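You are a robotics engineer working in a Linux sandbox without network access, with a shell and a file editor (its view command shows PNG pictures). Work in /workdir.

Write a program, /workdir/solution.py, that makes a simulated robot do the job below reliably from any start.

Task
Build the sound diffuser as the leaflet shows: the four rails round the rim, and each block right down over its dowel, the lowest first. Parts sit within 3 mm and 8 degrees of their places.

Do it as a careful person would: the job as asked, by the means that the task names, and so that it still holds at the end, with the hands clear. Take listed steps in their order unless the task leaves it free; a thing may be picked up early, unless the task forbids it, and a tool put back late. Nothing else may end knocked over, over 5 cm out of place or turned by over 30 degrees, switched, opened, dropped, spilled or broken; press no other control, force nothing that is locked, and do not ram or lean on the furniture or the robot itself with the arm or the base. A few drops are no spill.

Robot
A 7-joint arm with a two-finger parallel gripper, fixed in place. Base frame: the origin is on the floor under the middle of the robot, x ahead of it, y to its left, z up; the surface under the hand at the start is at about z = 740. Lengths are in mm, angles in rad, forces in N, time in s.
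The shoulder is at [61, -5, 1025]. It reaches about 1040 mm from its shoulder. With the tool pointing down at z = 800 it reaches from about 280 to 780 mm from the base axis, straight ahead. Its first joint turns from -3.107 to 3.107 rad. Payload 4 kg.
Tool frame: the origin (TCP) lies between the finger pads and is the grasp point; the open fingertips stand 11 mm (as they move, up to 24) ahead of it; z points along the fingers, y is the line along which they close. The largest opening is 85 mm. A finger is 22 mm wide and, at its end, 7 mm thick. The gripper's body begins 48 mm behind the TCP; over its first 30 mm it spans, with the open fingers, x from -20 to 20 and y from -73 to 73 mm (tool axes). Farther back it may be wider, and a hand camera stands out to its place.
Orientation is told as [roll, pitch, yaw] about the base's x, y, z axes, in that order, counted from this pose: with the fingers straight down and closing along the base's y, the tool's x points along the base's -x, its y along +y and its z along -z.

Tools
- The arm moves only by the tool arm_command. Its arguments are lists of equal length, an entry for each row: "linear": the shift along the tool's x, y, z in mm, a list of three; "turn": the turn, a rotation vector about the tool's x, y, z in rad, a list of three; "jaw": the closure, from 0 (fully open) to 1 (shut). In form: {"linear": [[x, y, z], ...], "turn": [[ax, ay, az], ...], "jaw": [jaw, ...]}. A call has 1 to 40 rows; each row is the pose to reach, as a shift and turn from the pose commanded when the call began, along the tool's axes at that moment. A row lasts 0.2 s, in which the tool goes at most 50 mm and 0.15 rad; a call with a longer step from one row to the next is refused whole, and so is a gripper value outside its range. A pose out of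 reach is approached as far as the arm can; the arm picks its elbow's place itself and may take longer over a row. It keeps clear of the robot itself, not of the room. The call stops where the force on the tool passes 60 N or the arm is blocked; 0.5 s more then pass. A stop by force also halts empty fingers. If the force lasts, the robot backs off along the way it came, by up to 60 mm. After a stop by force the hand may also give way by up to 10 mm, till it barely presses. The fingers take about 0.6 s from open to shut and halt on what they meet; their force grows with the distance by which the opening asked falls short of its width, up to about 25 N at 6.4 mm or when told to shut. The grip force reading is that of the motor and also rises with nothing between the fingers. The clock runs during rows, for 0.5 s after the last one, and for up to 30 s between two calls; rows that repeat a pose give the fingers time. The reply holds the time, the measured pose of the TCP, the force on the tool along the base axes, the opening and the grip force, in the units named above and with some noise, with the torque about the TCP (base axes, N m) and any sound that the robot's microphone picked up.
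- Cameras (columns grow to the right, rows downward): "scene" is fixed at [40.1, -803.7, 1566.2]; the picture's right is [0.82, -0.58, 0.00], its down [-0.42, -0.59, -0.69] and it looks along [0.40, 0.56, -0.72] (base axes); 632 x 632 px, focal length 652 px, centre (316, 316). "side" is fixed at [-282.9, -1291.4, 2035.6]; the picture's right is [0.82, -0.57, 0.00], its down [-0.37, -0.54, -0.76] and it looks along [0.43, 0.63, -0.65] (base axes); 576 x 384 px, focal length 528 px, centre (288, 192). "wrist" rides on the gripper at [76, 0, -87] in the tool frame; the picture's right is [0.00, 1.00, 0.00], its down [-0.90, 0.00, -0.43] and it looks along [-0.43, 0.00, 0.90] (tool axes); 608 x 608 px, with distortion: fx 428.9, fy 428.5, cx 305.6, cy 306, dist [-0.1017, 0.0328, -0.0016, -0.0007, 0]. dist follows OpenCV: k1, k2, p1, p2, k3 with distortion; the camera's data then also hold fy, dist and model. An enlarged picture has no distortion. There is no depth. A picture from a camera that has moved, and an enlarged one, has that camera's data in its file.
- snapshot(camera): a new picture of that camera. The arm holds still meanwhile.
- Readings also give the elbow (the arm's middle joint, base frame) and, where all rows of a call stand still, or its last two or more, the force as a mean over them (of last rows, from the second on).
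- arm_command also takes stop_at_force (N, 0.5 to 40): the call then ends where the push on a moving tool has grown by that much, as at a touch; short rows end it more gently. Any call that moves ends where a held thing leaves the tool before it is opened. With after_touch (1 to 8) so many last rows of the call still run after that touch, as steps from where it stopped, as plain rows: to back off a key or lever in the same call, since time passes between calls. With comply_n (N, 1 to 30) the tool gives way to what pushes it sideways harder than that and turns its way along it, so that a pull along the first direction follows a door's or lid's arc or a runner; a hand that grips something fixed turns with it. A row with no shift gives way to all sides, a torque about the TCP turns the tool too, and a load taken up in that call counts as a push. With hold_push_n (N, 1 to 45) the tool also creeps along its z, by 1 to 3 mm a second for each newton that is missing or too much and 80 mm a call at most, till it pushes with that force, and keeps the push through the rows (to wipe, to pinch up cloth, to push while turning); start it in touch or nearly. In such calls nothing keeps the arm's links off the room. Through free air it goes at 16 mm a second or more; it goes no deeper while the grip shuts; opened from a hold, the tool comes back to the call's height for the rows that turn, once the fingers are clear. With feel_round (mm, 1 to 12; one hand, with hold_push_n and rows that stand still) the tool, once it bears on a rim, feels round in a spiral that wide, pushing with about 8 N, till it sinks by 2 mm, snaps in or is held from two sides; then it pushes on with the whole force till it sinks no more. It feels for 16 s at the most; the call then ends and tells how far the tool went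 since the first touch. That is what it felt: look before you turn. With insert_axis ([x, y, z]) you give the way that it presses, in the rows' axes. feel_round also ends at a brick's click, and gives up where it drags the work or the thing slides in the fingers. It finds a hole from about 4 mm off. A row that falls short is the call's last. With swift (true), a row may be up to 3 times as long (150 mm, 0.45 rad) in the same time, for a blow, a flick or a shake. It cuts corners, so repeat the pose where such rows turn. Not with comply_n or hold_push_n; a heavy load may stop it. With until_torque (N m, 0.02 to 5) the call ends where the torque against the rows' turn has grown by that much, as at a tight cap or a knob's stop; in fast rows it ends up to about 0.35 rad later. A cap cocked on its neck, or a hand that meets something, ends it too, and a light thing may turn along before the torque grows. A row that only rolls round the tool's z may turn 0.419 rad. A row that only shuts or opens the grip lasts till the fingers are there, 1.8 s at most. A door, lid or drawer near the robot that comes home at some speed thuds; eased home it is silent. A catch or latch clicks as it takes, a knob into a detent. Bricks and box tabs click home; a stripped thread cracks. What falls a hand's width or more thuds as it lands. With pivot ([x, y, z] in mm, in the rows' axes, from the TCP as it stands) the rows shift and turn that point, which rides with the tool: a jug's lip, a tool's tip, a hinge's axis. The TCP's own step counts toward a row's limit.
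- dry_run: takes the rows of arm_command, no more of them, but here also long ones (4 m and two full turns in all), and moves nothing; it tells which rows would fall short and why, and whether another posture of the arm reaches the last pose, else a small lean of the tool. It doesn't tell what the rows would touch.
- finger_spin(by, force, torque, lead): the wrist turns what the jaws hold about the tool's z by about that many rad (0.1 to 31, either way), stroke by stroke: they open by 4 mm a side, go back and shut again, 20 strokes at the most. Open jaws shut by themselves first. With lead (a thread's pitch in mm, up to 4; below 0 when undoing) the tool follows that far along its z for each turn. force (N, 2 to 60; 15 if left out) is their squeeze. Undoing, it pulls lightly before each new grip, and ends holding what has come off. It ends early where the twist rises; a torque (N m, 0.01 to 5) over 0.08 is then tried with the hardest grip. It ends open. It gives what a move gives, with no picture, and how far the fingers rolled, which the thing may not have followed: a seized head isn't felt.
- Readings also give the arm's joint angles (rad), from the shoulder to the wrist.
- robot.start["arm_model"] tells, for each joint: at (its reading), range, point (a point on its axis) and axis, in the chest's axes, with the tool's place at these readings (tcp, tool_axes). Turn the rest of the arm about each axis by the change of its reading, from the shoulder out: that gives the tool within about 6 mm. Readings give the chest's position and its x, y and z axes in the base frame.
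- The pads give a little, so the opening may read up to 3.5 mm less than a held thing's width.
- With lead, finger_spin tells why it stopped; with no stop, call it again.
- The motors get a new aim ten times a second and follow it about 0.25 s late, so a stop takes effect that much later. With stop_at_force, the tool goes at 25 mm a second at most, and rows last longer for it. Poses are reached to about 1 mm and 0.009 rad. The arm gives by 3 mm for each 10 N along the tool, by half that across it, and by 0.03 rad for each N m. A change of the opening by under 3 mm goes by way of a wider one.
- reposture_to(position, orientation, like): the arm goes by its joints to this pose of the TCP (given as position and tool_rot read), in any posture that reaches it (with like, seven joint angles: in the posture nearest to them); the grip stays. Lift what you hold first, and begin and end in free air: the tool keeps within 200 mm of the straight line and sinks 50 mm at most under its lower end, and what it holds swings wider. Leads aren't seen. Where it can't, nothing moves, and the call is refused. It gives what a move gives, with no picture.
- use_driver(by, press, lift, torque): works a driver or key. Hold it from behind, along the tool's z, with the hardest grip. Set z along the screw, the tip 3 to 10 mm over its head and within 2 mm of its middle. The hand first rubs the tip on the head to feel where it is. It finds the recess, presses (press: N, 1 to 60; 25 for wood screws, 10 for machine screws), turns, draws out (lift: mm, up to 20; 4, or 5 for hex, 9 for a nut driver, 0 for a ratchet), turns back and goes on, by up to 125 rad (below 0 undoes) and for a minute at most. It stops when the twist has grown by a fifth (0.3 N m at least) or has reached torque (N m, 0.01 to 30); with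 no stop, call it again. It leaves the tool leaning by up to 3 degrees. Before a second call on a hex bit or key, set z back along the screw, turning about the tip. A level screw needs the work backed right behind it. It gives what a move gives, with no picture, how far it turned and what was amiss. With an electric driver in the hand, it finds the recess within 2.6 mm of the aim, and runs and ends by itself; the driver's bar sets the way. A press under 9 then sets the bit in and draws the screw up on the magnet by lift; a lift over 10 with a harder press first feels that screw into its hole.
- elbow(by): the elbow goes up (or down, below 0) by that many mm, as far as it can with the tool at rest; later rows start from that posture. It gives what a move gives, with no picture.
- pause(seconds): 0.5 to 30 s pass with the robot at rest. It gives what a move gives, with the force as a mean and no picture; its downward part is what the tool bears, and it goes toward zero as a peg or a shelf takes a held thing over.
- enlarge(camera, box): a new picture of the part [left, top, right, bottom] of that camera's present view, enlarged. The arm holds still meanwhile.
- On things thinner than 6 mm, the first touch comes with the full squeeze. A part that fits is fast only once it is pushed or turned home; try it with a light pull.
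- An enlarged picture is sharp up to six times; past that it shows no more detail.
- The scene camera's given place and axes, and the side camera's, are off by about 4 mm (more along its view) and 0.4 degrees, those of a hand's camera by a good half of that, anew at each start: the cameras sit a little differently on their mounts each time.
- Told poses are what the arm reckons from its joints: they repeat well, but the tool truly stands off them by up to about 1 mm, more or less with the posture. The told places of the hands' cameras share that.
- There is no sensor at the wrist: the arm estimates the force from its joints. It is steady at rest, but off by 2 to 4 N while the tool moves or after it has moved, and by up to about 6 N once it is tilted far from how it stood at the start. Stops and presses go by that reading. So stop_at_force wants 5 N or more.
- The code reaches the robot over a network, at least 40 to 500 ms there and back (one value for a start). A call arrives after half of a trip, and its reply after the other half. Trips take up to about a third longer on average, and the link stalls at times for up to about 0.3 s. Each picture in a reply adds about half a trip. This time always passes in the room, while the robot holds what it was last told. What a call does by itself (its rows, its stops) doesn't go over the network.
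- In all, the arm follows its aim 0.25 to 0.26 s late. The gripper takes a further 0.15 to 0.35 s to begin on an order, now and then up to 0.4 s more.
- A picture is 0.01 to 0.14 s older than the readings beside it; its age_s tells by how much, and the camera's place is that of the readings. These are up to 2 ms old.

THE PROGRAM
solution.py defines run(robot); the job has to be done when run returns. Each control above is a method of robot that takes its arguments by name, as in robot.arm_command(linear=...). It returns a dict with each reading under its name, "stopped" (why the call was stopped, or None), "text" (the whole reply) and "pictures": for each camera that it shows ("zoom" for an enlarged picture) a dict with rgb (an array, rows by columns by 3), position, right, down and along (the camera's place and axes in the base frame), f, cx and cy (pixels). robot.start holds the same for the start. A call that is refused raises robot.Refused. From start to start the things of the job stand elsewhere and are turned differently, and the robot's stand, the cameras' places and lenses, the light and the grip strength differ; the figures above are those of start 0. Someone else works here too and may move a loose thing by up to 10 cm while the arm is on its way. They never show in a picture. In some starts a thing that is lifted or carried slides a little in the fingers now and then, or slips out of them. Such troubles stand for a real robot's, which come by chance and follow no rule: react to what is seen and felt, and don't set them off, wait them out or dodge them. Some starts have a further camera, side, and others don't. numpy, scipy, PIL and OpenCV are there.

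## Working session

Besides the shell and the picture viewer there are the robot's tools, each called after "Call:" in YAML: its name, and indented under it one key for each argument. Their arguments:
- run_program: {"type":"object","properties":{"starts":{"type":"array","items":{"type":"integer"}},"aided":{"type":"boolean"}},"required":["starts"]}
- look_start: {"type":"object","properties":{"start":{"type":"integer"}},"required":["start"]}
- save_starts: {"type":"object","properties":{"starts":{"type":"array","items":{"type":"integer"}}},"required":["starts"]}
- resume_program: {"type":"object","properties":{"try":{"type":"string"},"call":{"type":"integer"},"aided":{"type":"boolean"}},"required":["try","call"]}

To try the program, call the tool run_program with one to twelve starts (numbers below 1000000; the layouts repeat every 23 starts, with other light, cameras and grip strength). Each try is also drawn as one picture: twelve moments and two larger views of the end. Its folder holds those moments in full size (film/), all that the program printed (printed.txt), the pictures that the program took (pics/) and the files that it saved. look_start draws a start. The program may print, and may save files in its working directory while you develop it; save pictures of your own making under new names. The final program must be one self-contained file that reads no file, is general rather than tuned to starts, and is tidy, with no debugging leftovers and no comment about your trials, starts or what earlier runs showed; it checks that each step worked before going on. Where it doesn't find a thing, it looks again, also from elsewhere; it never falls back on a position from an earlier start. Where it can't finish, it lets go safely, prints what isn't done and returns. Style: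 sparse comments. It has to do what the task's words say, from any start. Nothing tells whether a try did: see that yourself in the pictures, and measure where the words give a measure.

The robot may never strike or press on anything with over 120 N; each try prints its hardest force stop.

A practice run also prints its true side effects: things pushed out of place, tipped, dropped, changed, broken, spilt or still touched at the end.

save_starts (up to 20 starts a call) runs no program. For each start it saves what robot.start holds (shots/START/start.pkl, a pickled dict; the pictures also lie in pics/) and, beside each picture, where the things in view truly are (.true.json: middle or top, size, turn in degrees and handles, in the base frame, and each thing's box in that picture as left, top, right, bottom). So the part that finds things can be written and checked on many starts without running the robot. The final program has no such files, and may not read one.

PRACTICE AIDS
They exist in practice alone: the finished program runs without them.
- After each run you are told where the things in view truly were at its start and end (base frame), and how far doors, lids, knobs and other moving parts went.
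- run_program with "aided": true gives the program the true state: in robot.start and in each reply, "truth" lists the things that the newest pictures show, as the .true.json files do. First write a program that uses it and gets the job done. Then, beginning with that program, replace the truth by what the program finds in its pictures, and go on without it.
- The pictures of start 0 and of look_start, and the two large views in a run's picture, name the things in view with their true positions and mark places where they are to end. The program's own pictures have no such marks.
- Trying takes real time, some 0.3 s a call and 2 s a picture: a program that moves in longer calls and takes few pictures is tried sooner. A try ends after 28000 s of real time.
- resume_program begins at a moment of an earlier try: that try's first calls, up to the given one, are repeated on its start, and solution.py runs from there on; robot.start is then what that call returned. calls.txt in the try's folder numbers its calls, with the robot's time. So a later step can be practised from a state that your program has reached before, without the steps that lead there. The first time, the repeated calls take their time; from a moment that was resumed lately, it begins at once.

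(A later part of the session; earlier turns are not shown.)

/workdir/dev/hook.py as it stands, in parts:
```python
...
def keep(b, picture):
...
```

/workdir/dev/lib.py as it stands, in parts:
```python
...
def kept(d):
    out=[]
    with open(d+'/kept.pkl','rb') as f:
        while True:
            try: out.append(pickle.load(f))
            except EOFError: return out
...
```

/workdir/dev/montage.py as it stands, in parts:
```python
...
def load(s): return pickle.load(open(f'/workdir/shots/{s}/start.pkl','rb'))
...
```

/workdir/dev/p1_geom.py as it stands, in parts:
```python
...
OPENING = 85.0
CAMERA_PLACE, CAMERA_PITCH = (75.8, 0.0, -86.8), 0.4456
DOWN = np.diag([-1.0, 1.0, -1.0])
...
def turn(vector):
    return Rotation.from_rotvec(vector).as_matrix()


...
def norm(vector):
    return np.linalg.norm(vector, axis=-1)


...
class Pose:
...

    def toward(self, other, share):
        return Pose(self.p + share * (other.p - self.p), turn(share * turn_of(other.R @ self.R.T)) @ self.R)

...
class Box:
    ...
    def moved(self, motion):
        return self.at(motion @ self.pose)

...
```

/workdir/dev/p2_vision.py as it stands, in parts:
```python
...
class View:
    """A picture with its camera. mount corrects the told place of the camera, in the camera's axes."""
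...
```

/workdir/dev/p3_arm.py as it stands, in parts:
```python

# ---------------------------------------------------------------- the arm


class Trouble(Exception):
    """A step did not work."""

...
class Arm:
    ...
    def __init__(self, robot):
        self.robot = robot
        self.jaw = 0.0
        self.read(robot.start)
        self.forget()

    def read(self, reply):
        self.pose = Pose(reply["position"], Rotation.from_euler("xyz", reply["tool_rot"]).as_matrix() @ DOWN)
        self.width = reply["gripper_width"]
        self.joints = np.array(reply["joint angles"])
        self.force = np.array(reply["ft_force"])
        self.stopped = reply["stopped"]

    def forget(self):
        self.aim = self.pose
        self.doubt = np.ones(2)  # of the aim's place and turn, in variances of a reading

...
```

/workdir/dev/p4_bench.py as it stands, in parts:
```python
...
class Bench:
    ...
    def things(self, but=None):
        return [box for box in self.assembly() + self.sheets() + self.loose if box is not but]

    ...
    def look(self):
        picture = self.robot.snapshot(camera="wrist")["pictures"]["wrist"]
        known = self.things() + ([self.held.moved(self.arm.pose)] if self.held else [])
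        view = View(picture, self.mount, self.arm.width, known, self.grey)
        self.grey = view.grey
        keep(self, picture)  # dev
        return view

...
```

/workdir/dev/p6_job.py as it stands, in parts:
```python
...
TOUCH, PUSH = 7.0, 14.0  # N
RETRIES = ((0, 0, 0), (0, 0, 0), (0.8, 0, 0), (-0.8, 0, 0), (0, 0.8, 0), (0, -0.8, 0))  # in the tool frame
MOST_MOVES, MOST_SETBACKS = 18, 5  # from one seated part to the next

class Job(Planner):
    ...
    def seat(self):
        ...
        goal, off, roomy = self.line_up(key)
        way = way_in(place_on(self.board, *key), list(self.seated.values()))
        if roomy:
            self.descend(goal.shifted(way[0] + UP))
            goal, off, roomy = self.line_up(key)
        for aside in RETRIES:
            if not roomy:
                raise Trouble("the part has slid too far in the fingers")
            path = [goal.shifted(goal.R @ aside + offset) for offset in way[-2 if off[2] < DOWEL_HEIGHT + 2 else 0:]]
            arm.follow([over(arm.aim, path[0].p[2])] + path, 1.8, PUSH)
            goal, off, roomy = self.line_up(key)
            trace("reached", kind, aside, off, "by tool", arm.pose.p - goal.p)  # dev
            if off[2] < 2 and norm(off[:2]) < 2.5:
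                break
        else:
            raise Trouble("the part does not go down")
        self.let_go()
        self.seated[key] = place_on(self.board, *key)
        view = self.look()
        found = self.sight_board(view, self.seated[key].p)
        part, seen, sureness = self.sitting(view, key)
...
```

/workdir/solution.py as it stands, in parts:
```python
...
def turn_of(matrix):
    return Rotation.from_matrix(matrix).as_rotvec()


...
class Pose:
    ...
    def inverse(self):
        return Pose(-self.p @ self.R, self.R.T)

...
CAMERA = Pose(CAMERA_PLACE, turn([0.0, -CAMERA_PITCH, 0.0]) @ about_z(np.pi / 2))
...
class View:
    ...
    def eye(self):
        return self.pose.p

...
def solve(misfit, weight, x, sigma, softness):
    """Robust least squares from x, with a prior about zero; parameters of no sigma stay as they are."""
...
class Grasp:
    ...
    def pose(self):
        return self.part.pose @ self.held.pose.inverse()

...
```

```bash
cd /workdir; sed -n 345,680p dev/p2_vision.py; cat dev/hook.py dev/build.py
```

```text
def rate(views, box, others=()):
    """The same over several views, each of which may be a little off: summed visibility and mean agreement."""
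    results = [(0.0, 0.0)]
    for view in views:
        if visible(view, box, others) > 0.2:
            slack = (1.2, 1.2, 0.0, 0.0, 0.0, 0.008)
            results.append(judge(view, box.moved(fit([view], [box], slack, (2.5,), others)[0]), others))
    seen, agreement = np.array(results).T
    return float(seen.sum()), float((seen ** 2) @ agreement / max((seen ** 2).sum(), 1e-9))


# ---------------------------------------------------------------- finding things

FLAT = (8.0, 8.0, 0.0, 0.0, 0.0, 0.15)
TUMBLED = (5.0, 5.0, 5.0, 0.2, 0.2, 0.2)


def narrow_parts(image, pixels):
    """What is left of an image when everything wider than so many pixels is taken away."""
    small = cv2.resize(image, None, fx=0.25, fy=0.25, interpolation=cv2.INTER_AREA)
    disc = cv2.getStructuringElement(cv2.MORPH_ELLIPSE, (int(pixels / 8) * 2 + 1,) * 2)
    wide = cv2.dilate(cv2.morphologyEx(small, cv2.MORPH_OPEN, disc), np.ones((3, 3)))
    return image - cv2.resize(wide, image.shape[::-1])


def patches(view, kind, explained):
    """Pixels of each patch of the kind's colour that the explained boxes don't account for."""
    middle = view.on_level([view.centre * (1, 0.7)], TABLE + 30)[0]
    scale = view.scale(middle)
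    mask = (view.colour(kind) > 0.5) & view.free & ~view.outline(explained, 2.5)
    if kind == "white":
        mask &= narrow_parts(view.light, 75 * scale) > 0.13
    elif kind == "rail":
        mask &= narrow_parts(view.colour(kind), 95 * scale) > 0.4
    size = max(3, int((60 if kind == "board" else 11) * scale))
    mask = mask.astype(np.uint8)
    if kind == "board":
        mask = cv2.morphologyEx(mask, cv2.MORPH_CLOSE, np.ones((size // 3,) * 2))
    mask = cv2.morphologyEx(mask, cv2.MORPH_OPEN, cv2.getStructuringElement(cv2.MORPH_ELLIPSE, (size, size)))
    count, labels = cv2.connectedComponents(mask)
    found = []
    for label in range(1, count):
        pixels = np.argwhere(labels == label)[:, ::-1]
        spot = view.on_level([pixels.mean(0)], TABLE + 25)[0]
        area = len(pixels) / view.scale(spot) ** 2
        if 170 < radius(spot) < 1080 and area > 0.25 * SIZES[kind][0] * min(SIZES[kind][1:]):
            found.append((pixels[::max(1, len(pixels) // 400)], area))
    return found


def top_faces(view, kind, pixels, length, width, level, count):
    """The likeliest x, y and yaw of level rectangles of the kind's colour around a patch."""
    cell = 4.0 if kind == "board" else 1.6
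    spots = view.on_level(pixels, level)[:, :2]
    middle, extent = cv2.minEnclosingCircle(spots.astype(np.float32))
    n = int(min(extent + 14 + 0.15 * length, 330) / cell)
    y, x = np.mgrid[-n:n + 1, -n:n + 1] * cell
    grid = view.project(np.dstack([x + middle[0], y + middle[1], np.full(x.shape, level)]))
    valid = sample(view.free.astype(np.float32), grid) * view.inside(grid)
    smooth = cv2.GaussianBlur(view.rgb, (0, 0), max(0.5, 0.5 * cell * view.scale([*middle, level])))
    logs = np.log(sample(smooth, grid) + 15)
    layers = np.dstack([logs[..., 0], logs[..., 2], sample(view.colour(kind), grid) * valid, valid]).astype(np.float32)
    a, b = round(length / 2 / cell), round(width / 2 / cell)
    period = np.pi / 2 if length == width else np.pi
    steps = int(period / min(0.13, 2.2 * cell / length * 1.3))
    best = np.zeros(x.shape, np.float32)
    yaws = np.zeros(x.shape, np.float32)
    for yaw in np.arange(steps) * period / steps:
        spin = cv2.getRotationMatrix2D((n, n), np.degrees(yaw), 1)
        turned = cv2.warpAffine(layers, spin, x.shape)
        like, shown = (cv2.blur(turned[..., k], (2 * a - 3, 2 * b - 3), borderType=cv2.BORDER_CONSTANT) for k in (2, 3))
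        fill = ramp(like / (shown + 1e-3), 0.7, 0.92) * ramp(shown, 0.5, 0.7)
        if fill.max() < 0.1:
            continue
        sure = cv2.erode(turned[..., 3], np.ones((3, 3)))[..., None] > 0.9
        sides, rough = [], 0
        for dx, dy, window, shift in ((1, 0, (1, 2 * b - 1), a), (0, 1, (2 * a - 1, 1), b)):
            slope = cv2.Sobel(turned[..., :2], -1, dx, dy, ksize=1) * sure
            strength = norm(cv2.blur(slope, window))
            strength /= strength + 0.09
            sides += [np.roll(strength, s * shift, axis=dx) for s in (-1, 1)]
            rough = rough + cv2.blur(strength, (max(1, 2 * a - 7), max(1, 2 * b - 7)))
        score = fill * (np.mean(sides, axis=0) + 0.3 * np.min(sides, axis=0) - 0.35 * rough)
        score = cv2.warpAffine(score.astype(np.float32), spin, x.shape, flags=cv2.WARP_INVERSE_MAP | cv2.INTER_LINEAR)
        yaws[score > best] = yaw
        best = np.maximum(best, score)
    peaks = np.argwhere((best == ndimage.maximum_filter(best, 5)) & (best > 0.15))
    peaks = sorted(peaks, key=lambda k: -best[tuple(k)])[:count]
    return [(middle[0] + x[i, j], middle[1] + y[i, j], float(yaws[i, j])) for i, j in peaks]


def guesses(view, kind, explained, lying=False):
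    """Boxes of a kind, resting on the table, for the patches that nothing explains yet."""
    size = np.array(SIZES[kind])
    rest = turn([0.0, np.pi / 2, 0.0]) if lying else np.eye(3)
    length, width, height = np.round(np.abs(rest) @ size, 6)
    boxes = []
    for pixels, area in patches(view, kind, explained):
        count = min(8, 2 + int(area / (length * width)))
        for x, y, yaw in top_faces(view, kind, pixels, length, width, TABLE + height, count):
            box = Box(Pose((x, y, TABLE + height / 2), about_z(yaw) @ rest), kind=kind)
            box = box.moved(fit([view], [box], FLAT, (4.0, 2.0))[0])
            seen, agreement = judge(view, box, explained)
            box.quality = seen * agreement
            boxes.append(box)
    return [box for box in boxes if box.quality > 0.15 or kind == "board"]


def pick_out(views, boxes, known):
    """Those of the guessed boxes that the views bear out, none inside another."""
    distinct = []
    for box in sorted(boxes, key=lambda b: -b.quality):
        if not any(b.kind == box.kind and norm(b.p - box.p) < 4 for b in distinct) and clearance([box], known) > -3:
            seen, agreement = rate(views, box, known)
            box.quality = agreement * min(1.0, 0.5 + 0.5 * seen)
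            distinct.append(box)
    chosen = []
    for box in sorted(distinct, key=lambda b: -b.quality):
        if box.quality > 0.12 and clearance([box], chosen) > -3:
            chosen.append(box)
    # Tall things hide low ones, so they are settled first.
    kept = []
    for box in sorted(chosen, key=lambda b: -b.top):
        others = known + kept
        box = box.moved(fit(views, [box], FLAT, (3.0, 1.5), others)[0])
        seen, box.quality = rate(views, box, others)
        if box.quality > 0.55 and seen > 0.55 and clearance([box], others) > -3:
            kept.append(box)
    return kept


def hole_signs(view, part, others):
    """For each of the part's holes that the view should show: up to 1 if there is a dark spot, to -1 if not."""
    angles = np.arange(10) * np.pi / 5
    ring = np.c_[np.cos(angles), np.sin(angles)] @ part.pose.R[:, :2].T
    signs = []
    for hole in holes(part):
        pixels = -8 * (unit(view.eye - hole) @ part.pose.R[:, 2]) * view.scale(hole)
        if pixels > 3.5 and view.sees(hole + 8 * ring, others).all():
            inner, outer = (sample(view.light, view.project(hole + r * ring)) for r in (2.0, 8.0))
            darker = np.percentile(outer, 25) - np.percentile(inner, 20)
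            trace("hole", part.kind, round(pixels, 1), round(darker, 2)) if darker > 0.1 else None  # dev
            signs.append(np.clip((darker - 0.22) / 0.12, -1, 1) * ramp(pixels, 2.0, 7.0))
    return signs


def oriented(views, part, others):
    """The part, turned in its place so that its hole is where the views show it, or where they don't rule it out."""
    count = 4 if part.kind == "rail" else 2
    options = [part.at(part.pose @ Pose(R=turn([2 * np.pi * k / count, 0.0, 0.0]))) for k in range(count)]
    votes = [sum(sum(hole_signs(view, option, others)) for view in views) + 0.3 * (k == 0)
             for k, option in enumerate(options)]
    best = options[int(np.argmax(votes))]
    return best.pose.shifted((part.bottom - best.bottom) * UP)


def overlay(view, values, points):
    """A score for poses: the mean of a picture of values where a body's points fall."""
    values = np.pad(cv2.GaussianBlur(np.float32(values * view.free), (0, 0), 3)[1:-1, 1:-1], 1)
    return lambda p, R: sample(values, view.project(points @ R.transpose(0, 2, 1) + p[:, None])).mean(1)


def intrusion(boxes, points, weight):
    """A score for poses that counts against a body's points lying in the table or in the boxes."""
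    def score(p, R):
        spots = points @ R.transpose(0, 2, 1) + p[:, None]
        depth = TABLE - spots[..., 2]
        for box in boxes:
            depth = np.maximum(depth, (box.half - np.abs(box.pose.into(spots))).min(-1))
        return -weight * ramp(depth, -1.0, 6.0).mean(1)
    return score


def swarm(scores, places, turns, step):
    """The best of many poses, each improved by random steps; the best first."""
    random = np.random.default_rng(0)
    best = np.argsort(-sum(score(places, turns) for score in scores))[:30]
    p, R = places[best], turns[best]
    for size in 0.82 ** np.arange(14):
        change = size * random.normal(size=(len(p), 30, 6)) * step
        change[:, 0] = 0
        p = (p[:, None] + change[..., :3]).reshape(-1, 3)
        R = turn(change[..., 3:].reshape(-1, 3)) @ np.repeat(R, 30, axis=0)
        total = sum(score(p, R) for score in scores)
        best = total.reshape(-1, 30).argmax(1) + np.arange(0, len(p), 30)
        p, R, total = p[best], R[best], total[best]
    return [Pose(p[k], R[k]) for k in np.argsort(-total)]


def look_alikes(kind, boxes):
    return [box for box in boxes if box.kind in (kind, None) or {box.kind, kind} == {"orange", "brown"}]


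def find_fallen(views, kind, known):
    """A part that lies at any height and in any attitude, if there is one that nothing known explains."""
    half = np.array(SIZES[kind]) / 2
    points = np.array(list(itertools.product(*(np.linspace(2 - h, h - 2, int(2.5 + h / 14)) for h in half))))
    alike, solid = look_alikes(kind, known), [box for box in known if box.kind]
    boards, parts = ([box for box in solid if (box.kind == "board") == wanted] for wanted in (True, False))
    scores, spots = [], []
    for view in views:
        like = view.colour("warm" if kind in ("orange", "brown") else kind)
        unlike = 1 - like
        if kind == "white":
            grey = ramp(np.hypot(view.red, view.yellow), 0.26, 0.16) * ramp(view.light, -0.55, -0.35)
            like, unlike = np.maximum(like, 0.7 * grey * view.outline(boards, -3.0)), unlike * (1 - 0.8 * grey)
        like = like * ~view.outline(alike if kind == "white" else look_alikes(kind, parts), 1.5)
        scores.append(overlay(view, like - unlike * ~view.outline(parts, 1.0), points))
        spots += [view.on_level([pixels.mean(0)], TABLE + z)[0]
                  for pixels, _ in patches(view, kind, alike) for z in range(12, 140, 12)]
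    if not spots:
        return None
    scores.append(intrusion(solid, points, 1.5 * len(views)))
    random = np.random.default_rng(0)
    places = random.choice(spots, 4000) + random.normal(0, 0.25 * half.max(), (4000, 3)) * (1, 1, 0.3)
    poses = swarm(scores, places, Rotation.random(4000, random_state=0).as_matrix(), (7, 7, 7, 0.25, 0.25, 0.25))[:8]
    if kind == "white":
        poses += [pose @ Pose(R=turn(np.pi / 2 * axis)) for pose in poses[:3] for axis in np.eye(3)[:2]]
    found = []
    for pose in poses:
        box = Box(pose, kind=kind)
        box = box.moved(fit(views, [box], TUMBLED, (5.0, 4.0, 2.5, 1.5), solid)[0])
        seen, box.quality = rate(views, box, solid)
        trace("fallen", kind, pose.p, box.p, box.pose.R[2], round(seen, 1), round(box.quality, 2), round(clearance([box], solid), 1))  # dev
        if seen > 0.8 and box.quality > 0.62 and box.bottom > TABLE - 3 and clearance([box], solid) > -3:
            found.append(box)
    return max(found, key=lambda box: box.quality, default=None)


def find_moved(views, assembly):
    """The motion by which the board and all on it have been pushed over the table, roughly."""
    board, parts = assembly[0], assembly[1:]
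    grid = np.array([(x, y, board.half[2]) for x in np.linspace(-105, 105, 9) for y in np.linspace(-105, 105, 9)])
    rim = grid[np.abs(grid[:, :2]).max(1) == 105] * (1.06, 1.06, 1)
    bare = grid[~hidden(board.pose.out(grid), board.p + 1e4 * UP, parts)]
    scores = [overlay(view, weight * view.colour("board"), points)
              for view in views for weight, points in ((1.0, bare), (-0.7, rim))]
    for kind in {part.kind for part in parts}:
        tops = [part.pose.out(Box.SIGNS[1::2] * part.half * (0.8, 0.7, 1)) for part in parts if part.kind == kind]
        scores += [overlay(view, 0.5 * view.colour(kind), board.pose.into(np.vstack(tops))) for view in views]
    change = np.random.default_rng(0).uniform(-1, 1, (4000, 6)) * (130, 130, 0, 0, 0, np.pi / 4)
    pose = swarm(scores, board.p + change[:, :3], turn(change[:, 3:]) @ board.pose.R, (10, 10, 0, 0, 0, 0.1))[0]
    return pose @ board.pose.inverse()


def find_leaflet(views, board):
    """The leaflet behind the board, by its white paper and its two rows of four pictures."""
    width, height = LEAFLET_SIZE
    marks = [(u + du, v + dv, -1.0) for u in (-150, -50, 50, 150) for v in (58, 188)
             for du, dv in ((0, 0), (20, 0), (-20, 0), (0, 18), (0, -18))]
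    marks += [(u, v, 1.0) for u in range(-200, 201, 50) for v in (6, 143, height - 4)]
    marks += [(s * (width / 2 - 5), v, 1.0) for s in (-1, 1) for v in range(20, 290, 35)]
    marks += [(u, v, -0.5) for u in range(-200, 201, 50) for v in (-8, height + 8)]
    marks += [(s * (width / 2 + 8), v, -0.5) for s in (-1, 1) for v in range(20, 290, 35)]
    u, v, shade = np.array(marks).T
    images = [cv2.GaussianBlur(view.light, (0, 0), 2.5 * view.scale(board.p)) for view in views]

    def score(poses):
        back = v * np.sin(LEAFLET_LEAN)
        c, s = np.cos(poses[:, 2:]), np.sin(poses[:, 2:])
        points = np.dstack([poses[:, :1] + c * back - s * u, poses[:, 1:2] + s * back + c * u,
                            TABLE + 2 + 0 * c + v * np.cos(LEAFLET_LEAN)])
        total, shown = 0.0, 0.0
        for view, image in zip(views, images):
            pixels = view.project(points)
            seen = view.inside(pixels) * sample(view.free.astype(np.float32), pixels)
            count = seen.sum(1, keepdims=True) + 1e-6
            a, b = (seen * (z - (seen * z).sum(1, keepdims=True) / count)
                    for z in (np.clip(sample(image, pixels), -0.6, 0.7), shade))
            share = (count[:, 0] / len(shade)) ** 2
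            total = total + share * (a * b).sum(1) / (norm(a) * norm(b) + 0.3)
            shown = shown + share
        return total / (shown + 0.2)

    away = bearing(board.p)
    coarse = np.array([(*(board.p + about_z(yaw) @ (back, aside, 0))[:2], yaw)
                       for yaw in away + np.arange(-0.9, 0.91, 0.1)
                       for back in range(90, 460, 16) for aside in range(-220, 221, 20)])
    steps = np.array(list(itertools.product((-1, 0, 1), repeat=3))) * (8.0, 8.0, 0.04)
    results = []
    for pose in coarse[np.argsort(-score(coarse))[:8]]:
        for size in (1, 1, 1, 0.5, 0.5, 0.25, 0.25):
            trial = pose + size * steps
            scores = score(trial)
            pose = trial[scores.argmax()]
        results.append((scores.max(), tuple(pose)))
    quality, pose = max(results)
    sheet = leaflet_box(*pose)
    sheet.quality = quality
    return sheet


def all_dowels(board):
    return np.vstack([dowel_feet(board, kind, quarter) for kind in STEPS for quarter in range(4)])


def find_board(views):
    """The bare board: of the dark squares, the one on which the most dowels show."""
    boards = [box for view in views for box in guesses(view, "board", [])]
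    for board in boards:
        board.quality = max(Edges(view, [], all_dowels(board), [], 3.0).agreeing(3.0).sum() for view in views)
    return max(boards, key=lambda board: board.quality, default=None)


def calibrate(views, board, others, mount):
    """The wrist camera's true seat on its mount and the board's pose, from several views of the board."""
    sigma = (3.0,) * 3 + (0.008,) * 3 + (8.0, 8.0, 0.4, 0.003, 0.003, 0.05) + (0.4,) * (3 * len(views))
    frame = Pose(board.p)
    x = np.r_[mount.p, turn_of(mount.R), np.zeros(len(sigma) - 6)]

    def cameras(y):
        return [(view.told @ nudge(y[:6])).shifted(y[12 + 3 * k:15 + 3 * k]) for k, view in enumerate(views)]

    def motion(y):
        return frame @ nudge(y[6:12]) @ frame.inverse()

    for reach in (7.0, 5.0, 3.0, 1.5, 1.0, 1.0):
        now = board.moved(motion(x))
        for view, camera in zip(views, cameras(x)):
            view.pose = camera
        found = [Edges(view, [now], all_dowels(now) if reach < 6 else (), others, reach) for view in views]
        undo = motion(x).inverse()

        def misfit(y):
            return np.concatenate([e.misfit(motion(y) @ undo, camera) for e, camera in zip(found, cameras(y))])

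        x, _ = solve(misfit, np.concatenate([e.weight for e in found]), x, sigma, max(0.6, 0.5 * reach))
    agreement = np.concatenate([e.agreeing() for e in found])
    return nudge(x[:6]), board.moved(motion(x)), agreement.mean() if len(agreement) else 0.0


import pickle as _pk, time as _tm
np.set_printoptions(suppress=True, precision=2, linewidth=400)
_LOG = {"n": 0, "t0": _tm.time(), "f": None}
_LIMIT = 3000
def trace(*a):
    if _tm.time() - _LOG["t0"] > _LIMIT: raise SystemExit("dev watchdog")
    if _LOG["f"] is None: _LOG["f"] = open("trace.txt", "w")
    print("%5.0f" % (_tm.time() - _LOG["t0"]), *a, file=_LOG["f"], flush=True)
def _flat(b):
    return b and (b.pose.p, b.pose.R, b.half, b.kind, b.quality)
def keep(b, picture):
    if picture is not None:
        picture = dict(picture, rgb=cv2.imencode(".png", np.ascontiguousarray(picture["rgb"]))[1])
    state = dict(picture=picture, width=b.arm.width, mount=(b.mount.p, b.mount.R), grey=b.grey, board=_flat(b.board), leaflet=_flat(b.leaflet),
                 held=_flat(b.held), loose=[_flat(x) for x in b.loose], seated={k: _flat(v) for k, v in b.seated.items()}, pose=(b.arm.pose.p, b.arm.pose.R))
    with open("kept.pkl", "ab") as f: _pk.dump(state, f)
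    trace("picture", _LOG["n"])
    _LOG["n"] += 1
import sys,glob,re
src=''.join(open(f).read() for f in sorted(glob.glob('/workdir/dev/p[0-9]_*.py')))
if 'final' in sys.argv:
    src=''.join(l for l in src.splitlines(True) if not l.rstrip().endswith('# dev'))
    assert 'trace(' not in src and 'keep(self' not in src
else:
    src+=open('/workdir/dev/hook.py').read()
    for a in sys.argv[1:]: src+=open(a).read()
compile(src,'solution.py','exec')
open('/workdir/solution.py','w').write(src)
print(len(src.splitlines()),'lines')
```

```bash
cd /workdir; cat dev/p5_plan.py; cat dev/summ.py; cat dev/x_drop.py; ls runs
```

```text
# ---------------------------------------------------------------- planning

ROOM = 2.5  # the least gap between the hand and anything else
PAD = 9.0  # from a fingertip to where it bears
HOOK = 5.0  # the opening for pulling with the fingertips
PITCHES = (0.0, -0.12, 0.12, -0.25, 0.25, -0.38, -0.5, -0.62, -0.75, -0.88)
STEEP = (0.55, -0.55, 0.67, -0.67, 0.79, -0.79, 0.9, -0.9, 1.02, -1.02)


class Grasp:
    def __init__(self, part, pose, width, cost):
        self.part = part
        self.held = part.moved(pose.inverse())
        self.width, self.cost = width, cost
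        self.opening = width + 14

    @property
    def pose(self):
        return self.part.pose @ self.held.pose.inverse()

    @property
    def above(self):
        """The pose from which the pads slide down along the part."""
        pose = self.pose
        back = UP - pose.R[2, 1] * pose.R[:, 1]
        rise = raised(pose, finger_boxes(self.opening), self.part.top + 12).p[2] - pose.p[2]
        return pose.shifted(back * rise / back[2])


def grip_width(held):
    return 2 * held.half[np.abs(held.pose.R[1]).argmax()]


def lowest(boxes):
    return min(box.bottom for box in boxes)


def crowding(room):
    return 0.5 * max(0.0, 9 - room)


def in_sight(held, width):
    """Whether the wrist camera sees enough of a part in the hand: a rail's end, or a block's side."""
    if held.kind != "rail":
        return np.abs(held.pose.into(CAMERA.p)[:2]).max() > held.half[0] + 14
    ends = held.pose.out(held.half * [(1, 0, 1), (-1, 0, 1)])
    local = CAMERA.into(ends)
    return ((np.abs(local[:, 1]) < 0.62 * local[:, 2]) & ~hidden(ends, CAMERA.p, finger_boxes(width))).any()


def turns_left(kind, up):
    """How many quarter turns between the pads bring the hole down; up is told in the part's own axes."""
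    if abs(up[2]) > 0.7:
        return 0 if up[2] > 0 else 2
    return 2 if kind == "rail" and abs(up[1]) > 0.7 else 1


def sides(part):
    """The frames in which the pads can straddle a part (x forward, y across, z up), each with its half sizes."""
    R = part.pose.R
    upward = np.abs(R[2]).argmax()
    top = R[:, upward] * np.sign(R[2, upward])
    for across, sign in itertools.product(range(3), (-1, 1)):
        if across != upward and part.half[across] < OPENING / 2 - 4:
            axes = np.c_[np.cross(sign * R[:, across], top), sign * R[:, across], top]
            yield Pose(part.p, axes), np.abs(axes.T @ R) @ part.half


def deepest(height, pitch):
    """How far under a part's top the pads may bear while the fingertips stay clear of the table."""
    return height - 6 - PAD * np.cos(pitch) - 11 * abs(np.sin(pitch))


def pinch(part, frame, half, pitch, shift, sink, cost):
    axes, width = hand_axes(0.0, pitch), 2 * half[1]
    pose = Pose((shift, 0.0, half[2] - sink) - (fingertip(width) - PAD) * axes[:, 2], axes)
    return Grasp(part, frame @ pose, width, cost)


def pinches(part, pitches=PITCHES):
    """Ways to take a part between the pads and keep it the same way up."""
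    for frame, half in sides(part):
        shifts = (-80, -55, -25, 0, 25, 55, 80) if half[0] > 60 else (0,)
        for pitch, shift, sink in itertools.product(pitches, shifts, (14, 10, 7, 4.5, 2)):
            if sink <= deepest(2 * half[2], pitch):
                cost = (8 if pitch > 0 else 5) * abs(pitch) + (14 - sink) / 8 + 3 * (half[1] > 20)
                cost += abs(shift + 25) / 60 + abs(shift) / 50 if half[0] > 60 else 0
                yield pinch(part, frame, half, pitch, shift, sink, cost)


def turning_pinches(part):
    """Ways to take a part from aslant so that, set down with the opposite slant, it is a turn nearer to upright."""
    turns = turns_left(part.kind, part.pose.R[2])
    for (frame, half), pitch in itertools.product(sides(part), STEEP):
        new_top = -np.sign(pitch) * frame.R[:, 0]
        if turns_left(part.kind, new_top @ part.pose.R) >= turns:
            continue
        for depth in (60, 35, 14) if max(half) > 40 else (14,):
            sink, inset = (min(depth if size > 40 else 14, deepest(2 * size, slant))
                           for size, slant in ((half[2], pitch), (half[0], np.pi / 2 - abs(pitch))))
            grasp = pinch(part, frame, half, pitch, np.sign(pitch) * (inset - half[0]), sink,
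                          4 * abs(abs(pitch) - np.pi / 4) + 20 / depth)
            corners = np.vstack([box.corners() for box in placed(hand_boxes(grasp.width), grasp.pose)])
            if ((corners - part.p) @ new_top).min() + half[0] > 5:
                yield grasp


def hand_room(pose, width, opening, obstacles):
    return clearance(placed(hand_boxes(opening) + finger_boxes(width), pose), obstacles)


def workable(pose, body, floor):
    """Whether the arm reaches the pose, and the one above it from which it travels."""
    return reachable(pose) and reachable(raised(pose, body, floor), 729.0)


def spins(box):
    """The poses in which a part fills the same place."""
    count = 2 if box.kind == "rail" else 4
    return [box.pose @ Pose(R=about_z(2 * np.pi * k / count)) for k in range(count)]


def way_in(place, seated):
    """Offsets by which a part passes its neighbours' tops and comes down on its dowel: sideways, and height."""
    near = [box for box in seated if clearance([place], [box]) < 4]
    levels = np.array([2 * box.half[2] for box in near])
    steps = np.arange(-2.4, 2.5, 0.3)
    offsets = np.array([(x, y, 0.0) for x in steps for y in steps]) @ place.pose.R.T
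    way, height = [], np.inf
    if near:
        gap = gaps([place.at(place.pose.shifted(offset)) for offset in offsets], near)
        for level in np.unique(levels)[::-1]:
            meeting = gap[:, levels == level].min(1)
            beside = gap[:, levels > level].min(1, initial=1.0)
            score = np.minimum(meeting, 2.4) + 2 * np.minimum(beside - 0.1, 0) - 0.15 * norm(offsets)
            offset = offsets[score.argmax()]
            way += [offset + UP * min(height, level + 3), offset + UP * (level - 1.5)]
            height = level - 1.5
    way += [UP * (DOWEL_HEIGHT + 4), UP * -2.5]
    return [way[0] + 4 * UP] + way


def resting(held):
    """The attitudes in which a part can be set down from the hand, the most nearly upright first."""
    across = np.abs(held.pose.R[1]).argmax()
    side = np.eye(3)[across] * np.sign(held.pose.R[1, across])
    hand = held.pose.into(np.vstack([box.corners() for box in hand_boxes(grip_width(held))]))
    ups = [up for up in np.vstack([np.eye(3), -np.eye(3)])
           if not up[across] and (held.pose.R @ up)[2] < -0.3 and (hand @ up).min() + np.abs(up) @ held.half > 1]
    return [np.array([np.cross(side, up), side, up]) for up in sorted(ups, key=lambda up: turns_left(held.kind, up))]


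def hook(rail, spot, floor):
    """The hand, leaning outward as little as will do, with its fingertips just behind a spot on a rail."""
    outward = unit(np.cross(rail.pose.R[:, 0], UP))
    outward *= np.sign(outward @ (spot - SHOULDER))
    hand = hand_boxes(HOOK)
    for tilt in np.arange(0.2, 1.0, 0.025):
        axes = hand_axes(bearing(spot) + np.pi, -tilt)
        pose = Pose(np.r_[spot[:2], TABLE + 6] - axes @ (-11, 0, fingertip(HOOK)) + 15 * outward, axes)
        while reachable(pose) and clearance(placed(hand, pose), [rail]) < 4:
            pose = pose.shifted(outward)
        if workable(pose, hand, floor):
            return pose
    return None


def pull_way(rail, end, floor):
    """Swings one end of a rail toward the robot: the hand's poses, each with the rail's."""
    spot, pivot = (rail.pose.out((end * along, 0.0, 0.0)) for along in (70, -80))
    sense = np.sign(np.cross(spot - pivot, SHOULDER - spot)[2])
    for angle in np.arange(0, 1.3, 0.08):
        motion = Pose(pivot, about_z(sense * angle)) @ Pose(-pivot)
        swung = rail.moved(motion)
        pose = hook(swung, motion.out(spot), floor)
        if not pose or abs(np.cos(swung.pose.yaw - bearing(pose.p))) > 0.96:
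            return
        yield pose, swung
import sys,re,glob,numpy as np
for d in sys.argv[1:]:
    L=open(d+'/trace.txt').read().splitlines()
    out=[]; seats=[]; tries=0; boards=[]; helds=[]; parts=[]
    for l in L:
        w=l.split()
        if w[1]=='reached': tries+=1; last=l
        if w[1]=='seated':
            seats.append(f"{w[2][0]}{tries if tries>1 else ''}:{w[-1]}"); tries=0
        if w[1]=='board': boards.append(float(w[2]))
        if w[1]=='part': parts.append(float(w[2]))
        if w[1]=='held':
            helds.append(float(w[4])); sh=np.array(re.findall(r'\[(.*?)\]',l)[0].split(),float)
            if np.abs(sh).max()>2.5 or float(w[4])<0.5: out.append(l[:150])
        if w[1] in('TROUBLE','Stopped','pull','fallen') and (w[1]!='fallen' or w[2]=='found') or w[1]=='set' : out.append(l[:110])
        if w[1]=='stock:' and 'gone []' not in l: out.append(l.replace('array','')[:200])
    rev=[l.split()[-1] for l in L if l.split()[1]=='review'][-20:]
    print('==',d,L[-1].split()[0],'s; board min %.2f held min %.2f part min'%(min(boards or [0]),min(helds or [0])),sorted(parts)[:3],'review min',sorted(rev)[:3])
    print(' '.join(seats)); print('\n'.join(out))

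import os as _os
_LIMIT = 3400
_seed = int(_os.getcwd().split("start")[-1].split("/")[0]) if "start" in _os.getcwd() else int(_tm.time())
_rng = np.random.default_rng(_seed)
_todo = {kind: (int(_rng.integers(0, 4)), float(_rng.choice([0.35, 0.6, 0.8, 0.93, 1.0]))) for kind in STEPS}
_travel = Job.travel
def _dropping(self, goal):
    kind = self.held and self.held.kind
    if kind in _todo and 4 - len(self.open_places([kind])) >= _todo[kind][0]:
        share = _todo.pop(kind)[1]
        arm, body, floor = self.arm, self.body(), self.skyline()
        arm.follow([raised(arm.aim, body, floor)], 20.0)
        path = route(arm.aim, raised(goal, body, floor), body, floor, self.sheets())
        n = max(1, int(share * len(path)))
        if n > 4: arm.follow(path[:n - 4])
        arm.jaw = 0.4
        arm.follow(path[max(0, n - 4):n])
        arm.follow([arm.aim] * 3)
        trace("TROUBLE injected", kind, share, arm.pose.p)
        arm.jaw = 1.0
        arm.follow([arm.aim] * 3)
        raise Trouble("the hand was held up on its way")
    return _travel(self, goal)
Job.travel = _dropping
002_start1
004_start0
005_start0
006_start0
007_start11
007_start12
007_start15
007_start21
007_start36
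007_start7
008_start12
008_start36
009_start16
009_start9
010_start9
011_start9
012_start16
012_start9
013_start0
013_start39
014_start0
014_start9
015_start42
015_start58
016_start45
016_start48
017_start16
017_start61
```

```bash
cd /workdir; head -c 1500 runs/017_start61/calls.txt; cat > /tmp/b1.py <<'E'
import pickle,sys,numpy as np
sys.path.insert(0,'/workdir')
import solution as S
np.set_printoptions(suppress=True,precision=2,linewidth=200)
for d in ('017_start61','017_start16','015_start58','015_start42'):
    f=open(f'/workdir/runs/{d}/kept.pkl','rb'); D=[];Dt=[]
    while True:
        try: s=pickle.load(f)
        except EOFError: break
        p=s['picture']
        if p is None: continue
        told=S.Pose(p['position'],S.Rotation.from_matrix(np.array([p['right'],p['down'],p['along']]).T).as_matrix())
        tool=told@S.CAMERA.inverse(); pose=S.Pose(*s['pose'])
        D.append(np.r_[tool.p-pose.p,1000*S.turn_of(tool.R@pose.R.T)])
        Dt.append(np.r_[(tool.p-pose.p)@pose.R,1000*S.turn_of(pose.R.T@tool.R)])
    D=np.array(D);Dt=np.array(Dt)
    print(d,len(D),'base',np.median(D,0),D.std(0),'| tool',np.median(Dt,0),Dt.std(0))
E
python3 /tmp/b1.py; grep -n "reached" runs/017_start61/trace.txt | cut -c1-140
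```

```text
1 1.0 s arm_command
2 1.9 s reposture_to
3 5.1 s arm_command
4 5.2 s snapshot
5 6.2 s elbow
6 8.3 s arm_command
7 8.4 s snapshot
8 10.7 s arm_command
9 10.8 s snapshot
10 13.1 s arm_command
11 13.1 s snapshot
12 15.2 s arm_command
13 15.3 s snapshot
14 18.1 s arm_command
15 18.2 s snapshot
16 20.5 s arm_command
17 20.6 s snapshot
18 23.2 s arm_command
19 23.3 s snapshot
20 25.8 s arm_command
21 25.8 s snapshot
22 27.5 s snapshot
23 43.2 s arm_command
24 43.3 s snapshot
25 46.2 s arm_command
26 46.3 s snapshot
27 49.4 s arm_command
28 49.5 s snapshot
29 52.6 s arm_command
30 52.6 s snapshot
31 54.2 s elbow
32 57.2 s arm_command
33 57.3 s snapshot
34 58.9 s elbow
35 61.8 s arm_command
36 61.9 s snapshot
37 69.5 s elbow
38 72.9 s arm_command
39 72.9 s snapshot
40 75.1 s arm_command
41 78.6 s arm_command
42 78.6 s snapshot
43 81.4 s arm_command
44 83.0 s arm_command
45 84.5 s arm_command
46 86.1 s arm_command
47 89.9 s arm_command
48 90.0 s snapshot
49 94.6 s arm_command
50 94.7 s snapshot
51 99.4 s arm_command
52 99.5 s snapshot
53 101.3 s arm_command
54 103.0 s arm_command
55 103.1 s snapshot
56 106.2 s arm_command
57 110.1 s arm_command
58 110.2 s snapshot
59 112.2 s arm_command
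60 116.1 s arm_command
61 116.2 s snapshot
62 118.8 s arm_command
63 120.5 s arm_command
64 122.1 s arm_command
65 123.7 s arm_command
66 127.5 s arm_command
67 127.5 s snapshot
68 131.4 s arm_command
69 131.5 s snapshot
70 135.8 s arm_command
71 135.9 s snapshot
72 138.0 s arm_command
73 139.6 s arm_c017_start61 146 base [ 0.31 -0.01  0.04  0.02 -0.99 -1.33] [0.18 0.17 0.19 0.86 0.84 0.66] | tool [ 0.06 -0.15 -0.04  0.31  0.95  1.32] [0.26 0.25 0.19 0.83 0.88 0.66]
017_start16 151 base [-0.07 -0.32  0.01 -1.07  0.35 -0.7 ] [0.23 0.24 0.25 0.99 0.89 0.86] | tool [ 0.06  0.02  0.01 -0.32  0.96  0.62] [0.31 0.35 0.25 0.98 1.18 0.87]
015_start58 162 base [ 0.08  0.22 -0.01 -1.09 -1.    0.42] [0.18 0.23 0.26 0.94 0.9  0.9 ] | tool [-0.07 -0.05 -0.01 -0.1   1.2  -0.42] [0.25 0.24 0.25 1.12 1.1  0.88]
015_start42 154 base [ 0.17 -0.05  0.03  0.66 -0.63  0.43] [0.21 0.2  0.23 0.95 0.76 0.7 ] | tool [-0.01  0.01 -0.04  0.26  0.82 -0.46] [0.23 0.26 0.23 0.92 0.96 0.71]
66:  144 reached rail (0, 0, 0) [0.62 0.03 0.39] by tool [ 0.5  -0.26  0.83]
98:  193 reached rail (0, 0, 0) [ 0.15 -0.14  0.04] by tool [-0.13  0.12  0.11]
131:  249 reached rail (0, 0, 0) [ 3.98 -4.48 -0.67] by tool [ 3.5  -4.53 -0.56]
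136:  262 reached rail (0, 0, 0) [-2.87  3.48 10.48] by tool [-3.3   3.51 10.66]
141:  274 reached rail (0.8, 0, 0) [ 0.49 -0.42 -0.53] by tool [-0.2  -0.47 -0.6 ]
175:  329 reached rail (0, 0, 0) [-0.31 -0.01 -0.2 ] by tool [-0.35  0.23 -0.31]
209:  377 reached white (0, 0, 0) [ 0.06 -0.49  0.15] by tool [-0.35 -0.42  0.11]
241:  425 reached white (0, 0, 0) [0.51 0.15 8.93] by tool [-0.23  0.14  8.75]
246:  435 reached white (0, 0, 0) [0.33 0.13 8.25] by tool [0.04 0.23 8.21]
251:  446 reached white (0.8, 0, 0) [-0.08 -0.53  8.87] by tool [-0.22 -0.62  8.72]
256:  457 reached white (-0.8, 0, 0) [0.4  0.07 8.85] by tool [-0.08 -0.13  8.95]
261:  468 reached white (0, 0.8, 0) [-0.05  0.48  0.28] by tool [-0.32  0.41 -0.12]
293:  517 reached white (0, 0, 0) [ 0.13 -0.12  0.22] by tool [ 0.2  -0.11  0.12]
325:  566 reached white (0, 0, 0) [0.1  0.08 0.24] by tool [-0.12  0.17  0.53]
357:  616 reached orange (0, 0, 0) [-0.02 -0.29  0.09] by tool [-0.47 -0.24  0.08]
389:  661 reached orange (0, 0, 0) [ 0.31 -0.05  0.14] by tool [-0.17 -0.25  0.13]
421:  707 reached orange (0, 0, 0) [0.23 0.08 0.18] by tool [-0.17  0.2   0.01]
453:  753 reached orange (0, 0, 0) [ 0.02 -0.39  0.02] by tool [-0.31 -0.23  0.15]
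486:  799 reached teal (0, 0, 0) [ 0.78 -0.53  1.  ] by tool [ 0.33 -0.69  1.01]
518:  851 reached teal (0, 0, 0) [ 0.38 -0.17  0.79] by tool [-0.28 -0.36  0.88]
550:  909 reached teal (0, 0, 0) [-0.18 -0.1   0.78] by tool [-0.39  0.12  0.46]
583:  963 reached teal (0, 0, 0) [-0.24  0.01  0.71] by tool [-0.44 -0.13  1.04]
616: 1006 reached brown (0, 0, 0) [ 0.26 -0.35  0.01] by tool [-0.35 -0.06  0.2 ]
648: 1050 reached brown (0, 0, 0) [ 0.05 -0.41  0.64] by tool [-0.23 -0.35  0.47]
680: 1096 reached brown (0, 0, 0) [ 0.06 -0.11  0.11] by tool [-0.53 -0.36  0.09]
711: 1144 reached brown (0, 0, 0) [ 0.5  -0.53  8.08] by tool [ 0.55 -0.96  8.09]
716: 1154 reached brown (0, 0, 0) [ 0.37 -0.09 -0.23] by tool [ 0.23  0.21 -0.13]
```

```bash
cd /workdir; cat > /tmp/b2.py <<'E'
import pickle,sys,numpy as np
sys.path.insert(0,'/workdir')
import solution as S
np.set_printoptions(suppress=True,precision=2,linewidth=200)
for d in ('017_start61','017_start16','015_start58','015_start42','016_start45','016_start48'):
    f=open(f'/workdir/runs/{d}/kept.pkl','rb'); A=[];P=[];T=[]
    while True:
        try: s=pickle.load(f)
        except EOFError: break
        p=s['picture']
        if p is None: continue
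        told=S.Pose(p['position'],S.Rotation.from_matrix(np.array([p['right'],p['down'],p['along']]).T).as_matrix())
        tool=told@S.CAMERA.inverse(); pose=S.Pose(*s['pose'])
        A.append(np.c_[np.eye(3),pose.R]); P.append(tool.p-pose.p); T.append(1000*S.turn_of(tool.R@pose.R.T))
    A=np.vstack(A); P=np.concatenate(P); T=np.concatenate(T)
    reg=np.diag([0,0,0,1,1,1])*1.0
    x=np.linalg.solve(A.T@A+reg,A.T@P); y=np.linalg.solve(A.T@A+reg,A.T@T)
    print(d,'pos',x,(P-A@x).std().round(2),'rot',y,(T-A@y).std().round(2))
E
python3 /tmp/b2.py; python3 - <<'E'
import pickle
s=pickle.load(open('/workdir/shots/0/start.pkl','rb'))
print([k for k in s])
print({k:v for k,v in s['pictures']['wrist'].items() if k!='rgb'})
E
```

```text
017_start61 pos [ 0.29 -0.04 -0.15 -0.04 -0.07 -0.19] 0.17 rot [ 0.32 -0.77 -1.67 -0.01  0.8  -0.38] 0.66
017_start16 pos [-0.09 -0.35 -0.13 -0.03 -0.05 -0.15] 0.23 rot [-0.97  0.53 -0.63  0.03  0.77  0.15] 0.81
015_start58 pos [ 0.08  0.18 -0.02 -0.04  0.01 -0.  ] 0.22 rot [-0.91 -0.77  0.5   0.01  0.8   0.03] 0.79
015_start42 pos [ 0.19 -0.06 -0.2  -0.04  0.03 -0.25] 0.21 rot [ 0.85 -0.52  0.26 -0.06  0.82 -0.18] 0.67
016_start45 pos [ 0.2  -0.12 -0.11 -0.03  0.01 -0.15] 0.21 rot [ 0.25 -0.5   0.25 -0.05  0.82  0.18] 0.76
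016_start48 pos [-0.08 -0.06 -0.16  0.12 -0.11 -0.12] 0.21 rot [ 0.48 -0.79 -1.13  0.08  0.83  0.12] 0.74
['stopped', 'text', 't', 'position', 'tool_rot', 'ft_force', 'torque', 'gripper_width', 'finger_force', 'joint angles', 'elbow', 'chest position', 'chest axes', 'pictures', 'arm_model']
{'position': array([ 365.2, -120.7, 1178.9]), 'right': array([-2.e-04,  1.e+00, -2.e-04]), 'down': array([9.019e-01, 3.000e-04, 4.320e-01]), 'along': array([ 4.320e-01, -1.000e-04, -9.019e-01]), 'f': 428.9, 'cx': 305.6, 'cy': 306.0, 'fy': 428.5, 'dist': array([-0.1017,  0.0328, -0.0016, -0.0007,  0.    ]), 'model': 'radial', 'age_s': 0.043}
```

```bash
cd /workdir; rm -rf /tmp/dev_bak3; cp -r dev /tmp/dev_bak3; python3 - <<'E'
import re
def sub(f,a,b):
    s=open(f).read(); assert s.count(a)==1,(f,a,s.count(a)); open(f,'w').write(s.replace(a,b))
sub('dev/p1_geom.py','(75.8, 0.0, -86.8), 0.4456','(75.8, 0.0, -86.8), 0.4448')
sub('dev/p3_arm.py','''        self.jaw = 0.0
        self.read(robot.start)''','''        self.jaw = 0.0
        self.bias = np.zeros(6)  # from the readings to the pose that goes with the wrist camera's told place
        self.read(robot.start)''')
sub('dev/p3_arm.py','''        self.pose = Pose(reply["position"], Rotation.from_euler("xyz", reply["tool_rot"]).as_matrix() @ DOWN)
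''','''        told = Pose(reply["position"], Rotation.from_euler("xyz", reply["tool_rot"]).as_matrix() @ DOWN)
        self.pose = told.changed(self.bias)
''')
sub('dev/p3_arm.py','''    def forget(self):
''','''    def align(self, tool):
        change = 0.1 * np.clip(np.r_[tool.p - self.pose.p, turn_of(tool.R @ self.pose.R.T)], -MOST_BIAS, MOST_BIAS)
        self.bias += change
        self.pose, self.aim = self.pose.changed(change), self.aim.changed(change)

    def forget(self):
''')
sub('dev/p3_arm.py','''# ---------------------------------------------------------------- the arm

''','''# ---------------------------------------------------------------- the arm

MOST_BIAS = np.array([1.0, 1.0, 1.0, 0.004, 0.004, 0.004])

''')
sub('dev/p1_geom.py','''    def toward(self, other, share):''','''    def changed(self, by):
        """Shifted by three numbers and turned about its own origin by three more."""
        return Pose(self.p + by[:3], turn(by[3:]) @ self.R)

    def toward(self, other, share):''')
sub('dev/p4_bench.py','''        picture = self.robot.snapshot(camera="wrist")["pictures"]["wrist"]
        known = self.things() + ([self.held.moved(self.arm.pose)] if self.held else [])
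        view = View(picture, self.mount, self.arm.width, known, self.grey)
        self.grey = view.grey
        keep(self, picture)  # dev
''','''        reply = self.robot.snapshot(camera="wrist")
        self.arm.read(reply)
        known = self.things() + ([self.held.moved(self.arm.pose)] if self.held else [])
        view = View(reply["pictures"]["wrist"], self.mount, self.arm.width, known, self.grey)
        self.grey = view.grey
        self.arm.align(view.tool)
        keep(self, reply["pictures"]["wrist"])  # dev
''')
sub('dev/p6_job.py','''            if off[2] < 2 and norm(off[:2]) < 2.5:''','''            if off[2] < 2.6 and norm(off[:2]) < 9:''')
sub('dev/p6_job.py','''RETRIES = ((0, 0, 0), (0, 0, 0), (0.8, 0, 0), (-0.8, 0, 0), (0, 0.8, 0), (0, -0.8, 0))  # in the tool frame
''','''RETRIES = ((0, 0), (0, 0), (0.8, 0), (-0.8, 0), (0, 0.8), (0, -0.8), (1, 1), (-1, -1), (1, -1), (-1, 1))  # tool x, y
''')
sub('dev/p6_job.py','goal.R @ aside + offset','goal.R[:, :2] @ aside + offset')
E
python3 dev/build.py; python3 /tmp/b2.py; cat dev/t31.py | head -50
```

```text
2004 lines
017_start61 pos [ 0.29 -0.04 -0.12 -0.1  -0.07 -0.23] 0.17 rot [ 0.32 -0.77 -1.67 -0.    0.   -0.38] 0.66
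017_start16 pos [-0.09 -0.35 -0.12 -0.1  -0.05 -0.19] 0.23 rot [-0.97  0.53 -0.63  0.03 -0.02  0.15] 0.81
015_start58 pos [ 0.08  0.18 -0.01 -0.11  0.01 -0.06] 0.22 rot [-0.91 -0.77  0.5   0.01  0.01  0.03] 0.79
015_start42 pos [ 0.19 -0.06 -0.19 -0.11  0.03 -0.3 ] 0.21 rot [ 0.85 -0.52  0.26 -0.06  0.02 -0.18] 0.67
016_start45 pos [ 0.2  -0.12 -0.11 -0.1   0.01 -0.2 ] 0.21 rot [ 0.25 -0.5   0.25 -0.05  0.02  0.18] 0.76
016_start48 pos [-0.08 -0.06 -0.15  0.05 -0.11 -0.17] 0.21 rot [ 0.48 -0.79 -1.13  0.08  0.04  0.12] 0.74
exec(open('/workdir/dev/lib.py').read())
ims=[]
for a in sys.argv[1:]:
    d,i=a.split(':'); K=kept('/workdir/runs/'+d); i=int(i)
    b,v=restore(K[i]); n,_=restore(dict(K[i+1],picture=None))
    if len(n.seated)==len(b.seated): b.board,b.seated=n.board,n.seated
    else: b.move_assembly(n.board.pose@b.board.pose.inverse())
    e=Edges(v,b.assembly(),b.bare_dowels(),b.loose+b.in_hand(v),1.5); ok=e.agreeing(); im=cv2.resize(v.rgb.astype(np.uint8),None,fx=1.5,fy=1.5)
    for p,o in zip(v.project(e.points),ok): cv2.circle(im,tuple(int(x) for x in (p+.5)*1.5),2,(0,255,0) if o else (255,0,0),-1)
    print(a,ok.sum(),len(ok)); ims.append(im)
sheet(ims,'/workdir/view/m1.png',2,800)
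```

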